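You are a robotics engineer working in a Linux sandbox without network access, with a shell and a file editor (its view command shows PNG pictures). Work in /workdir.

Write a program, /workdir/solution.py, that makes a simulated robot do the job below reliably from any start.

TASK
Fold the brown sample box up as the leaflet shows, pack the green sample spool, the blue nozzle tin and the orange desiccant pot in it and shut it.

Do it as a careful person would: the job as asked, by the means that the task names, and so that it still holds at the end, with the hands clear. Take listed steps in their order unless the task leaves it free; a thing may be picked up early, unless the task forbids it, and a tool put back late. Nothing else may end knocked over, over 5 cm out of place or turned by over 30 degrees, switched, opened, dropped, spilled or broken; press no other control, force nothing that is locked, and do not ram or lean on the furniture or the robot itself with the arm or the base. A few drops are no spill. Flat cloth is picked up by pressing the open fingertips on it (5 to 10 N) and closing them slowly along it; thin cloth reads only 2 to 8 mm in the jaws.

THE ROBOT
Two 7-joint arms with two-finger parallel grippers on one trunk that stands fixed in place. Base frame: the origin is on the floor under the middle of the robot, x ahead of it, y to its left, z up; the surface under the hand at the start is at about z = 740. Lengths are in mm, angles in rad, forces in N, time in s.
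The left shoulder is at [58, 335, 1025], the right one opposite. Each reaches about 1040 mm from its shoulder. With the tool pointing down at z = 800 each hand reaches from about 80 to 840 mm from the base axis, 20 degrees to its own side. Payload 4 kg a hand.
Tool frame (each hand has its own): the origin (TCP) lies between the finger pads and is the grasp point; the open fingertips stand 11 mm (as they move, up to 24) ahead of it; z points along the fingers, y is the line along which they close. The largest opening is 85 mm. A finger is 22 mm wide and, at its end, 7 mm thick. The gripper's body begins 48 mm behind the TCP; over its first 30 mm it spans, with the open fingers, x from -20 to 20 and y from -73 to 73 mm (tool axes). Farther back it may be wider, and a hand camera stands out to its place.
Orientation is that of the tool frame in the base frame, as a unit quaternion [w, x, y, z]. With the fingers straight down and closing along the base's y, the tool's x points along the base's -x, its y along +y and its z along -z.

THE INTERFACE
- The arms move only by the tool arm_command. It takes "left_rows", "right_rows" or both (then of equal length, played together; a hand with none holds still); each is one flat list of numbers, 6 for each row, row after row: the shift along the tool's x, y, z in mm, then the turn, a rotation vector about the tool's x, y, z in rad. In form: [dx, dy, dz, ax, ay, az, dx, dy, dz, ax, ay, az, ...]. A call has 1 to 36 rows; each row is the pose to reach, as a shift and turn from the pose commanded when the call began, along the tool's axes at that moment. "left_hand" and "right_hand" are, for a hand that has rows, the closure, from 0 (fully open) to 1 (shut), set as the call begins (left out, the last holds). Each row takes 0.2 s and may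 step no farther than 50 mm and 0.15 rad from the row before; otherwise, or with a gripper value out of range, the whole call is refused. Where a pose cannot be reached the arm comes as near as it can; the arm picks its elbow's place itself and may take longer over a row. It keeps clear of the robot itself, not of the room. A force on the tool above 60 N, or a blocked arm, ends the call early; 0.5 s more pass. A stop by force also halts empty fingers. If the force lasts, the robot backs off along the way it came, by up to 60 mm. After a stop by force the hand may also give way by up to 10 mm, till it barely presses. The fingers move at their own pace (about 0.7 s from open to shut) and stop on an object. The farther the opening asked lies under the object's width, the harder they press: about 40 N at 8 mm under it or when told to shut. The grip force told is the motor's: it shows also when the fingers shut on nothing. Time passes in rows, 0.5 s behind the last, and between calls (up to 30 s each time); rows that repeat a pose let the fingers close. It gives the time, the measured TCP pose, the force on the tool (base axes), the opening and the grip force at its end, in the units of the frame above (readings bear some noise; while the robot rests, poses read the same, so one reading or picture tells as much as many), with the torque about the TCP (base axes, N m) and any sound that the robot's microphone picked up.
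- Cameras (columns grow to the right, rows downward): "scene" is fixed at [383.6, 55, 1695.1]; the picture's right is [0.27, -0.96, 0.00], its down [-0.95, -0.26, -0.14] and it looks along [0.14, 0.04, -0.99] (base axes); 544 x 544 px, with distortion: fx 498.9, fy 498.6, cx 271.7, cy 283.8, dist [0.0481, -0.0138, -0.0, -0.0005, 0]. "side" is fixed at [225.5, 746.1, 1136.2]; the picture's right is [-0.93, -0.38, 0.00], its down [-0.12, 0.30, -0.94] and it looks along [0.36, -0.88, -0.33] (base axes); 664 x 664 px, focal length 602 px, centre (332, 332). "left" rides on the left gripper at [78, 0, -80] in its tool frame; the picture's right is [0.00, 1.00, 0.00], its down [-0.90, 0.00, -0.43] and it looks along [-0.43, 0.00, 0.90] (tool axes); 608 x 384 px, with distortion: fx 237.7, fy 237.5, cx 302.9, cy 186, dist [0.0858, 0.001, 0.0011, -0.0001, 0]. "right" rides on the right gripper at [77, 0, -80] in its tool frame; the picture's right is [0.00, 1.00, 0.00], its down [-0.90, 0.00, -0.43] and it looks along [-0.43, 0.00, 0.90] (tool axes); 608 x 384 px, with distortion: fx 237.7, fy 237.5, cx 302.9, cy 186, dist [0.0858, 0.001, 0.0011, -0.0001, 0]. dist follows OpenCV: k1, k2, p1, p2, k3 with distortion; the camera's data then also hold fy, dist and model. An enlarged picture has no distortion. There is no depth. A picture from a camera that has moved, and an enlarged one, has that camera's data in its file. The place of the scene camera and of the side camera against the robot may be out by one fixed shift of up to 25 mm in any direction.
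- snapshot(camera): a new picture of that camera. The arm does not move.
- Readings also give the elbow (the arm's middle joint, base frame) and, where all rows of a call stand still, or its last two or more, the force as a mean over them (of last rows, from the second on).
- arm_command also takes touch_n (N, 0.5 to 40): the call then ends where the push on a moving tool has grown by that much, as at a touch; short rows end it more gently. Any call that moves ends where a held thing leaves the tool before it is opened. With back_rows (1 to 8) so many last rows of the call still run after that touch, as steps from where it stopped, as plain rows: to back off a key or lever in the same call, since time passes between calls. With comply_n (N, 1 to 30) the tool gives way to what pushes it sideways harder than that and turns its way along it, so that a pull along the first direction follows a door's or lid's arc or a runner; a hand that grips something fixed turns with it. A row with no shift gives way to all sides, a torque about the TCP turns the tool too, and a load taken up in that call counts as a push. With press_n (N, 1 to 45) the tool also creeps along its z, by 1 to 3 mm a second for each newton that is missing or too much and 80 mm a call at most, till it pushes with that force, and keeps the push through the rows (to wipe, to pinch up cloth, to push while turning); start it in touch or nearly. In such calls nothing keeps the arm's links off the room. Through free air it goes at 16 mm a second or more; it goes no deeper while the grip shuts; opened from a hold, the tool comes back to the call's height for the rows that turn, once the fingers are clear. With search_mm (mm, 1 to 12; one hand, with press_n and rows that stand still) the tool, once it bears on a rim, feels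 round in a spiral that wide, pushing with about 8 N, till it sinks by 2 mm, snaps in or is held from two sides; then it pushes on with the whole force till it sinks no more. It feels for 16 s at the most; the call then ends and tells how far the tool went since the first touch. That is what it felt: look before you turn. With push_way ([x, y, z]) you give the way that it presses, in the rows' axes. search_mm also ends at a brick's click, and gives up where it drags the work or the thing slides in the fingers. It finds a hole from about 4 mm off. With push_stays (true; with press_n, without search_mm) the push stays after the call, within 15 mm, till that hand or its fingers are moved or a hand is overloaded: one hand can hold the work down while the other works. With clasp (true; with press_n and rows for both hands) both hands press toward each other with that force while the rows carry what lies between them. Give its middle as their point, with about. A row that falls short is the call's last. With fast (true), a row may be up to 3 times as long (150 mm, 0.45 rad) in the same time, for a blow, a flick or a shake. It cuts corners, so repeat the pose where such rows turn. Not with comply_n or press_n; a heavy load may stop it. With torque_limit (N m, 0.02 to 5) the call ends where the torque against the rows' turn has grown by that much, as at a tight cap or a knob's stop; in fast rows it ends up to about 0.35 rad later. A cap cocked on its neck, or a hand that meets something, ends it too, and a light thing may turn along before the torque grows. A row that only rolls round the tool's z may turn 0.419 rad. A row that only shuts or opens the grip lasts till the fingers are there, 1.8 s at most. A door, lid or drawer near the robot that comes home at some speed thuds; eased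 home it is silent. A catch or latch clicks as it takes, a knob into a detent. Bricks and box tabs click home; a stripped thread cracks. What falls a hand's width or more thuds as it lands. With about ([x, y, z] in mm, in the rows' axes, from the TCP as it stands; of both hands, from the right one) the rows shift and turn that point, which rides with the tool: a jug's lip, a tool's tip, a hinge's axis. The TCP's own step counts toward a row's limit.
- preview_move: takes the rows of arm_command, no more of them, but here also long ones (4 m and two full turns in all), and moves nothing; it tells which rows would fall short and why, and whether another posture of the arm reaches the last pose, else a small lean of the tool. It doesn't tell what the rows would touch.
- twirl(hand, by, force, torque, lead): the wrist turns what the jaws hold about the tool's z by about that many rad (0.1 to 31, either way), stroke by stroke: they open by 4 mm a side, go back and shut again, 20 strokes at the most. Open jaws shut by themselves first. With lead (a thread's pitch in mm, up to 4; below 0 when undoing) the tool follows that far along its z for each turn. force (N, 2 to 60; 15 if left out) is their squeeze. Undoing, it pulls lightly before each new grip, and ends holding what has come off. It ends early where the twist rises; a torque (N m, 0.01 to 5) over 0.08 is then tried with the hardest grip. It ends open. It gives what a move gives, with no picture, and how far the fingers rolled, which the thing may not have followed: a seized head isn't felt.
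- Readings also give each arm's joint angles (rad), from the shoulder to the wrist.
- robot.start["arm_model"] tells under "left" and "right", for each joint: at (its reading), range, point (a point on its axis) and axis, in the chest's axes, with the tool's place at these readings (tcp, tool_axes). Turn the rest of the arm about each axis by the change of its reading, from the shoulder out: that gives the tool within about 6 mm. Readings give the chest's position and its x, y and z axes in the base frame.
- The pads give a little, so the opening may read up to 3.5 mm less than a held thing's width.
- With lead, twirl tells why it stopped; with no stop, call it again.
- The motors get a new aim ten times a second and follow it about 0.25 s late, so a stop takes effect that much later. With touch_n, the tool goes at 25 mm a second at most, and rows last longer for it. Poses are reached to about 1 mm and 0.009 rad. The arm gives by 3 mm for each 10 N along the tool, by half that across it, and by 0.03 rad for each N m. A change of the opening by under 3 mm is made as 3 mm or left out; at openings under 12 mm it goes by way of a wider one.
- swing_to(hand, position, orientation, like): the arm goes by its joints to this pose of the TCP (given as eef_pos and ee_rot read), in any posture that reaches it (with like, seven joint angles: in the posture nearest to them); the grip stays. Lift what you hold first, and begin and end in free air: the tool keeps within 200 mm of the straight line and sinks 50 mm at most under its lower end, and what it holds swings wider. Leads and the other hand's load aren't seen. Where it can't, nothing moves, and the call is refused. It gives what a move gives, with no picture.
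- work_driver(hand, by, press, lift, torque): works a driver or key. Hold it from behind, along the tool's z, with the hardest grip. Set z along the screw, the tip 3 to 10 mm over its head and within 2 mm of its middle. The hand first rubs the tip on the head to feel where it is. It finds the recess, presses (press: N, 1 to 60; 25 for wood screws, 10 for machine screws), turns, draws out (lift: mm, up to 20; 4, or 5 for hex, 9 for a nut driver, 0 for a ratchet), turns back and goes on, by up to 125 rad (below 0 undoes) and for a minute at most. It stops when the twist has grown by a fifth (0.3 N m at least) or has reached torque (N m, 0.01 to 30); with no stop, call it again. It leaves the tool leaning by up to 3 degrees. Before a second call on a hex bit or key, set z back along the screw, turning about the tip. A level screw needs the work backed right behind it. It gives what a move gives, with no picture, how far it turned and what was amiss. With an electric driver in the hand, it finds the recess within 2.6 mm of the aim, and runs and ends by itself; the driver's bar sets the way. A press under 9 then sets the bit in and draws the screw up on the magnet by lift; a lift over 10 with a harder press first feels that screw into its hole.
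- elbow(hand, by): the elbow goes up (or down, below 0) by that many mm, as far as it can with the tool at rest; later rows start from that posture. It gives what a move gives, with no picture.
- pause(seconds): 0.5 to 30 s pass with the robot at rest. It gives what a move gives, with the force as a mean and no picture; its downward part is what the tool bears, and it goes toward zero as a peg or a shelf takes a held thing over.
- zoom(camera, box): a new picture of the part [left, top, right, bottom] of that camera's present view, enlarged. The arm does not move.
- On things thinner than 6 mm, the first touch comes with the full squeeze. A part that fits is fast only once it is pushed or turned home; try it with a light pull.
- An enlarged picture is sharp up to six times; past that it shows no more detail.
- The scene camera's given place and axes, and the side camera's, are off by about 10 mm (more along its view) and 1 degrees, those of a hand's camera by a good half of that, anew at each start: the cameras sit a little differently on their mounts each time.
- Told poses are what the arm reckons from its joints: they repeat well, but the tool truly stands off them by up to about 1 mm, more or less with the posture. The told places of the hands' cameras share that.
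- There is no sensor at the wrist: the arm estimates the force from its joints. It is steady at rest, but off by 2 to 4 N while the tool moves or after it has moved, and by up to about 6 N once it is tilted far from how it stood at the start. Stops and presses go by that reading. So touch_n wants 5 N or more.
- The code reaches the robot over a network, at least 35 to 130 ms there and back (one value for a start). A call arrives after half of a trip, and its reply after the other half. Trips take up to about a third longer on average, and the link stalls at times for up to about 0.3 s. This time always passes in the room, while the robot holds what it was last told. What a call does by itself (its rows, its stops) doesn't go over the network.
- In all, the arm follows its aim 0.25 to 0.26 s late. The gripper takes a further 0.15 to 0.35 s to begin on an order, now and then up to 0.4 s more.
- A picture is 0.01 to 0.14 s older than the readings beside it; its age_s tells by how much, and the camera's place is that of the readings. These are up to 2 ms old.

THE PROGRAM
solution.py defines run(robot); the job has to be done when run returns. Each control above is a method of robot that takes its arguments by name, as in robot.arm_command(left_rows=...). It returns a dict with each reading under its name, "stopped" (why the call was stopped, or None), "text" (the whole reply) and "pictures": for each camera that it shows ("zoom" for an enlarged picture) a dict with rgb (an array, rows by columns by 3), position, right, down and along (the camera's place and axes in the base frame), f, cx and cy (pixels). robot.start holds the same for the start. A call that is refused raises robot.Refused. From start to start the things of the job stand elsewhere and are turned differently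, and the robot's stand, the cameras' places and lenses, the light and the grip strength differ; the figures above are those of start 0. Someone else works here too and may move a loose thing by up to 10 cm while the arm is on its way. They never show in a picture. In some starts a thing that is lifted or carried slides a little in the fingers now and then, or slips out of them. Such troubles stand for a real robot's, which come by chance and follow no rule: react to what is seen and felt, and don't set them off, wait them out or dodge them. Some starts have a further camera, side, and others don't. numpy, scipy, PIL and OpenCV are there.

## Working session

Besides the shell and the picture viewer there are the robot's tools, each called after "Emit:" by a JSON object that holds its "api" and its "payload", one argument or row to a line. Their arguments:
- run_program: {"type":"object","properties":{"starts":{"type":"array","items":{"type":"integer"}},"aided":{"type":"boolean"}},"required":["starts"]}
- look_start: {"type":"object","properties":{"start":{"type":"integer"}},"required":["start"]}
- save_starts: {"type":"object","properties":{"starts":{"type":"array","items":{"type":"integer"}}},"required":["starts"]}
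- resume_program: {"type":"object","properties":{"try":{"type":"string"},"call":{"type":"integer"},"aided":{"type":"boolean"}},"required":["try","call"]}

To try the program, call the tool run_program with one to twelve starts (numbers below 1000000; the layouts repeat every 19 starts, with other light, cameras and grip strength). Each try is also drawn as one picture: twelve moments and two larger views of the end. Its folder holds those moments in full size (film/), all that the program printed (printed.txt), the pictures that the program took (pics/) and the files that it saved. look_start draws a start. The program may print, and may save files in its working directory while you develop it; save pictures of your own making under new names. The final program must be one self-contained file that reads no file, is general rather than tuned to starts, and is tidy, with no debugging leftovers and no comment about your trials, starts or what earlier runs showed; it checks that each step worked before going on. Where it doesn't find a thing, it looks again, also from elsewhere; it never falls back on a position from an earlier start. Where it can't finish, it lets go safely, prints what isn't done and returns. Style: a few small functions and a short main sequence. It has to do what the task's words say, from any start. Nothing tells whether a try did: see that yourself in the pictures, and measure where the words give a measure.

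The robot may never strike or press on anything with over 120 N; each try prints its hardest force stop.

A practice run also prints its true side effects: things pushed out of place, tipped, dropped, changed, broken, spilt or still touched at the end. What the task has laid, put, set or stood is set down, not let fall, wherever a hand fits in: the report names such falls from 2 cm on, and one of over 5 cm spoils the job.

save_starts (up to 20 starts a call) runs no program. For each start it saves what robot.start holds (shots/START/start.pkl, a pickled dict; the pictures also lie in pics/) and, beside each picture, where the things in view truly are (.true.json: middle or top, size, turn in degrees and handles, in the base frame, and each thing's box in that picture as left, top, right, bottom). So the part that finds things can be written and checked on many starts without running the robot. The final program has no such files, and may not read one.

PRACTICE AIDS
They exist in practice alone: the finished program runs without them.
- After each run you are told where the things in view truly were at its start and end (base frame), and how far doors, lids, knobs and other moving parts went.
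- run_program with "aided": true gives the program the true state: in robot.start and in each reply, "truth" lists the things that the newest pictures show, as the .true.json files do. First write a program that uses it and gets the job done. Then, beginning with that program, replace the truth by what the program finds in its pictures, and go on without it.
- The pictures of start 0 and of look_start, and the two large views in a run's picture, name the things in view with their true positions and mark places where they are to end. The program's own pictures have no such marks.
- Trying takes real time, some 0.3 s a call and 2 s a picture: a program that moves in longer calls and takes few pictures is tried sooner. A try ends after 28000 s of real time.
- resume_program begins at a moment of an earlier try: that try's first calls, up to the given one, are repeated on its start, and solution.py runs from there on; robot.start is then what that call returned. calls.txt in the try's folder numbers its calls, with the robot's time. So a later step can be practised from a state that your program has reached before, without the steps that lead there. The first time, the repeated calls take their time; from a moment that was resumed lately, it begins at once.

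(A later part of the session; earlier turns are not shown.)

```bash
cd /workdir && wc -l parts/*.py dev/*.py && cat parts/a_geom.py parts/b_arms.py
```

```text
   94 parts/a_geom.py
  188 parts/b_arms.py
  176 parts/c_sight.py
  381 parts/d_steps.py
   46 dev/exp.py
  114 dev/lib.py
    3 dev/load.py
    6 dev/off.py
   47 dev/prim.py
   13 dev/rect.py
   15 dev/show.py
   16 dev/sol_lid.py
 1099 total
"""Folds the sample box, packs it and shuts it.

Lengths are in mm, angles in degrees, and heights count from the table top.  The box
frame has its origin in the middle of the box's floor, x to the right, y toward the lid.
A pose is [x, y, z, heading, lean x, lean y]: the tip of the shut fingers, the side
that the hand's camera is on, and the way that the hand leans over from upright.
"""
import itertools
import re

import cv2
import numpy as np
from scipy.optimize import least_squares
from scipy.spatial.transform import Rotation

HANDS = ('left', 'right')
TABLE = 740.
TIP = 24.           # the shut fingertips stand this far ahead of the TCP
FINGER = 11.        # half the width of a finger


class Trouble(Exception):
    """A step did not go as planned."""


# ---------------------------------------------------------------- geometry

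def sin(angle):
    return np.sin(np.radians(angle))


def cos(angle):
    return np.cos(np.radians(angle))


def wrap(angle):
    return (angle + 180) % 360 - 180


def bearing(vector):
    return np.degrees(np.arctan2(vector[..., 1], vector[..., 0]))


def unit(angle):
    return np.array([cos(angle), sin(angle)])


def spin(points, angle):
    """Points turned about the upright axis."""
    points = np.array(points, float)
    points[..., :2] = points[..., :2] @ np.array([unit(angle), unit(angle + 90)])
    return points


def tool_axes(poses):
    """The tool's axes, as columns, for one pose or many."""
    heading, lean_x, lean_y = np.radians(np.asarray(poses, float)[..., 3:]).T
    zero = 0 * heading
    lean = Rotation.from_rotvec(np.transpose([-lean_y, lean_x, zero]))
    return (lean * Rotation.from_rotvec(np.transpose([zero, zero, heading]))).as_matrix() * [1, -1, -1]


def raised(pose, height):
    return np.r_[pose[:2], max(pose[2], height), pose[3:]]


def refine(path, step=45., turn=8.):
    """The path cut into pieces no longer than step and turn, without its first pose."""
    pieces = []
    for a, b in zip(path[:-1], path[1:]):
        d = b - a
        n = int(max(np.linalg.norm(d[:3]) / step, (abs(d[3]) + np.linalg.norm(d[4:])) / turn)) + 1
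        pieces.append(np.linspace(a, b, n + 1)[1:])
    return np.concatenate(pieces)


class Frame:
    """A place and a heading on the table."""

    def __init__(self, x, y, yaw):
        self.origin, self.yaw = np.array([x, y, 0.]), yaw

    def world(self, points):
        return self.origin + spin(points, self.yaw)

    def local(self, points):
        return spin(np.asarray(points) - self.origin, -self.yaw)

    def part(self, x, y, yaw):
        """The frame that stands at x, y and yaw in this one."""
        return Frame(*self.world([x, y, 0])[:2], self.yaw + yaw)

    def pose(self, point, heading, lean=(0, 0)):
        return np.r_[self.world(point), self.yaw + heading, spin(lean, self.yaw)]
# ---------------------------------------------------------------- the arms

SHOULDER = {'left': np.array([58., 335., 285.]), 'right': np.array([58., -335., 285.])}
PARK = {'left': np.array([350., 400., 170.]), 'right': np.array([350., -400., 170.])}
UPPER_ARM, FOREARM, WRIST = 420.8, 314.3, 333.5
TRAVEL = 95.        # the fingertips cross the work at this height
# Balls that cover a hand: place in the tool's axes, from the fingertips, radius, and shift along y as it opens.
HAND = np.array([[x, y * side, -z, radius, share * side] for side in (-1, 1) for x, y, z, radius, share in
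                 [(-5, 3, 7, 7, .5), (5, 3, 7, 7, .5), (0, 3, 22, 11, .5), (0, 8, 38, 13, .5), (0, 24, 52, 18, .4),
                  (0, 46, 76, 21, .1), (56, 25, 162, 23, 0)]]
                + [[0, 0, -80, 30, 0], [-36, 0, -116, 24, 0], [80, 0, -108, 24, 0], [52, 0, -130, 14, 0]]
                + [[0, 0, -z, 40, 0] for z in range(115, 270, 30)] + [[0, 0, -300, 44, 0], [0, 0, -WRIST, 44, 0]])
RADII = np.r_[HAND[:, 3], [44] * 6, 55, 55]


def outreach(hand, poses):
    """From the shoulder to the wrist."""
    return poses[..., :3] - WRIST * tool_axes(poses)[..., 2] - SHOULDER[hand]


def twist(hand, poses):
    """How far the wrist is turned from the middle of its range."""
    return poses[..., 3] - bearing(outreach(hand, poses))


def unwound(hand, path):
    """The path, with the whole turns that keep the wrist nearest to the middle of its range."""
    path = np.array(path, float)
    path[..., 3] -= 360 * np.round(np.mean(twist(hand, path)) / 360)
    return path


def arm_balls(hand, poses, opening=0.):
    """The middles of the balls that cover the hand and its arm, at each pose."""
    out = outreach(hand, poses)
    span = np.linalg.norm(out, axis=1, keepdims=True)
    along = out / span
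    side = np.cross([0, 0, 1], along)
    side /= np.linalg.norm(side, axis=1, keepdims=True)
    foot = np.minimum((UPPER_ARM ** 2 - FOREARM ** 2 + span ** 2) / (2 * span), UPPER_ARM)
    swivel = -0.17 * twist(hand, poses)[:, None]
    elbow = along * foot + np.sqrt(UPPER_ARM ** 2 - foot ** 2) * (
        cos(swivel) * np.cross(along, side) + sin(swivel) * side)
    arm = [out + (elbow - out) * t for t in np.arange(1, 8) / 7] + [elbow * 0.75]
    places = HAND[:, :3] + np.outer(HAND[:, 4], [0, opening, 0])
    fingers = poses[:, None, :3] + np.einsum('nij,mj->nmi', tool_axes(poses), places)
    return np.concatenate([fingers, SHOULDER[hand] + np.stack(arm, 1)], 1)


def gap(balls, others, radii):
    """The least room between an arm's balls and other balls."""
    a, b = balls.reshape(-1, 3), others.reshape(-1, 3)
    squares = (a * a).sum(1)[:, None] + (b * b).sum(1) - 2 * a @ b.T
    return (np.sqrt(abs(squares)) - np.resize(RADII, len(a))[:, None] - np.resize(radii, len(b))).min()


def compliance(hand, pose):
    """The matrix that tells by how many mm the fingertips give for each newton."""
    out = outreach(hand, pose)
    span = np.linalg.norm(out)
    give = span / 850 * np.outer([0.39, 0, 1], [0.39, 0, 1]) + np.diag([0.74, span / 620, 0])
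    return spin(spin(give, bearing(out)).T, bearing(out))


def pressing(hand, pose, force):
    """The aim that makes fingertips at this pose push with this force."""
    return pose + np.r_[compliance(hand, pose) @ force, 0, 0, 0]


def parked(hand, pose):
    """The pose at the side from which the hand comes to this one, and to which it returns."""
    return np.r_[PARK[hand], bearing(PARK[hand] - SHOULDER[hand]) + 0.85 * twist(hand, pose), 0, 0]


def way_in(hand, pose, height=TRAVEL):
    return [raised(parked(hand, pose), height), raised(pose, height), pose]


class Arms:
    """Moves the hands through poses and keeps the latest readings."""

    def __init__(self, robot):
        self.robot, self.reading, self.clicks, self.aim = robot, robot.start, 0, {}
        for hand, sense in zip(HANDS, (-1, 1)):
            wrist = np.degrees(self.reading[hand + '_joint angles'][6])
            self.aim[hand] = np.array([0, 0, 0, sense * wrist, 0, 0])
            self.aim[hand] = self.pose(hand)

    def pose(self, hand):
        """Where the hand is measured to be."""
        axes = Rotation.from_quat(np.roll(self.reading[hand + '_ee_rot'], -1)).as_matrix()
        tip = self.reading[hand + '_eef_pos'] + TIP * axes[:, 2] - [0, 0, TABLE]
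        lean = np.degrees(np.arccos(np.clip(-axes[2, 2], -1, 1))) * unit(bearing(-axes[:, 2]))
        upright = tool_axes([0, 0, 0, 0, *lean]).T @ axes[:, 0]
        near = self.aim[hand][3]
        return np.r_[tip, near + wrap(-bearing(upright) - near), lean]

    def give(self, hand):
        """How far the hand is pushed off its aim: a measure of the force on it."""
        return (self.pose(hand) - self.aim[hand])[:3]

    def opening(self, hand):
        return self.reading[hand + '_gripper_width']

    def call(self, control, **arguments):
        self.reading = getattr(self.robot, control)(**arguments)
        self.clicks += ''.join(re.findall('heard:.*', self.reading['text'])).count('click')
        return self.reading

    def rows(self, hand, poses):
        start, axes = tool_axes(self.aim[hand]), tool_axes(poses)
        shift = poses[:, :3] - TIP * axes[..., 2] - (self.aim[hand][:3] - TIP * start[:, 2])
        return np.c_[shift @ start, Rotation.from_matrix(start.T @ axes).as_rotvec()].ravel().tolist()

    def move(self, paths, openings=None, step=45., carrying=False, **options):
        """Runs each hand through its poses, all in the same calls."""
        paths = {h: refine(np.vstack([self.aim[h], p]), step) for h, p in paths.items()}
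        count = max(map(len, paths.values()))
        paths = {h: np.vstack([p] + [p[-1]] * (count - len(p))) for h, p in paths.items()}
        grips = {h + '_hand': 1 - mm / 85 for h, mm in (openings or {}).items()}
        while count:
            turned = np.max([abs(p[:, 3:] - self.aim[h][3:]).sum(1) for h, p in paths.items()], 0)
            n = min(36, count, *np.flatnonzero(turned > 165))
            rows = {h + '_rows': self.rows(h, p[:n]) for h, p in paths.items()}
            self.call('arm_command', **rows, **grips, **options)
            self.aim.update({h: p[n - 1] for h, p in paths.items()})
            stop = self.reading['stopped'] or ''
            if stop or 'short by' in self.reading['text']:
                self.aim.update({h: self.pose(h) for h in paths})
                if carrying or 'left the tool' not in stop:
                    raise Trouble(stop or 'a pose is out of reach')
                done = int(re.search(r'row (\d+)', stop)[1]) - 1
                return self.move({h: p[done:] for h, p in paths.items()}, openings, step, **options)
            paths, count = {h: p[n:] for h, p in paths.items()}, count - n

    def grip(self, hand, opening):
        self.move({hand: [self.aim[hand]] * 2}, {hand: opening})

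    def wait(self, seconds):
        self.call('pause', seconds=seconds)

    def park(self, *hands, height=TRAVEL):
        """Lifts the hands and takes them to the sides, one after the other."""
        for hand in hands:
            if np.linalg.norm(self.aim[hand][:2] - PARK[hand][:2]) > 5:
                self.move({hand: way_in(hand, self.aim[hand], height)[1::-1]})

    def enter(self, hand, pose, opening=0., height=TRAVEL):
        """Brings a parked hand to above the pose."""
        self.move({hand: way_in(hand, pose, height)[:2]}, {hand: opening})


def strain(hand, path, obstacles):
    """How awkward the path is for this arm; infinite where it can't be done."""
    span = np.linalg.norm(outreach(hand, path), axis=1)
    room = gap(arm_balls(hand, path), obstacles[:, :3], obstacles[:, 3])
    if span.max() > 715 or span.min() < 280 or room < 0 or path[:, 0].min() < 200:
        return np.inf
    return (max(0, span.max() - 660) ** 2 / 150 + max(0, 12 - room) + np.linalg.norm(path[:, 4:], axis=1).max() / 3
            + (abs(twist(hand, path)).max() / 120) ** 4 + span.max() / 200)


def ranked(options, obstacles, hands=HANDS, height=TRAVEL):
    """Rates (cost, choice, path) for each hand: (cost, hand, choice, path, balls), the easiest first."""
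    rated = []
    for (cost, choice, path), hand in itertools.product(options, hands):
        path = unwound(hand, path)
        cost += strain(hand, path, obstacles)
        if np.isfinite(cost):
            sweep = np.vstack([refine(np.array(way_in(hand, path[0], height)), 45, 30), refine(np.vstack([path[0], path]), 40, 10)])
            rated.append((cost, hand, choice, path, arm_balls(hand, sweep)))
    return sorted(rated, key=lambda option: option[0])


def best_pair(workers, holders, mismatch=lambda work, hold: 0.):
    """The working and the holding hand that go best together, or None."""
    best, pair = np.inf, None
    for work in workers:
        for hold in holders:
            if work[0] + hold[0] >= best:
                break
            cost = work[0] + hold[0] + mismatch(work[2], hold[3][0])
            if hold[1] != work[1] and cost < best:
                room = gap(work[4], arm_balls(hold[1], hold[3]), RADII)
                cost += max(0, 35 - room) ** 2 / 40 if room > 6 else np.inf
                if cost < best:
                    best, pair = cost, (work, hold)
    return pair
```

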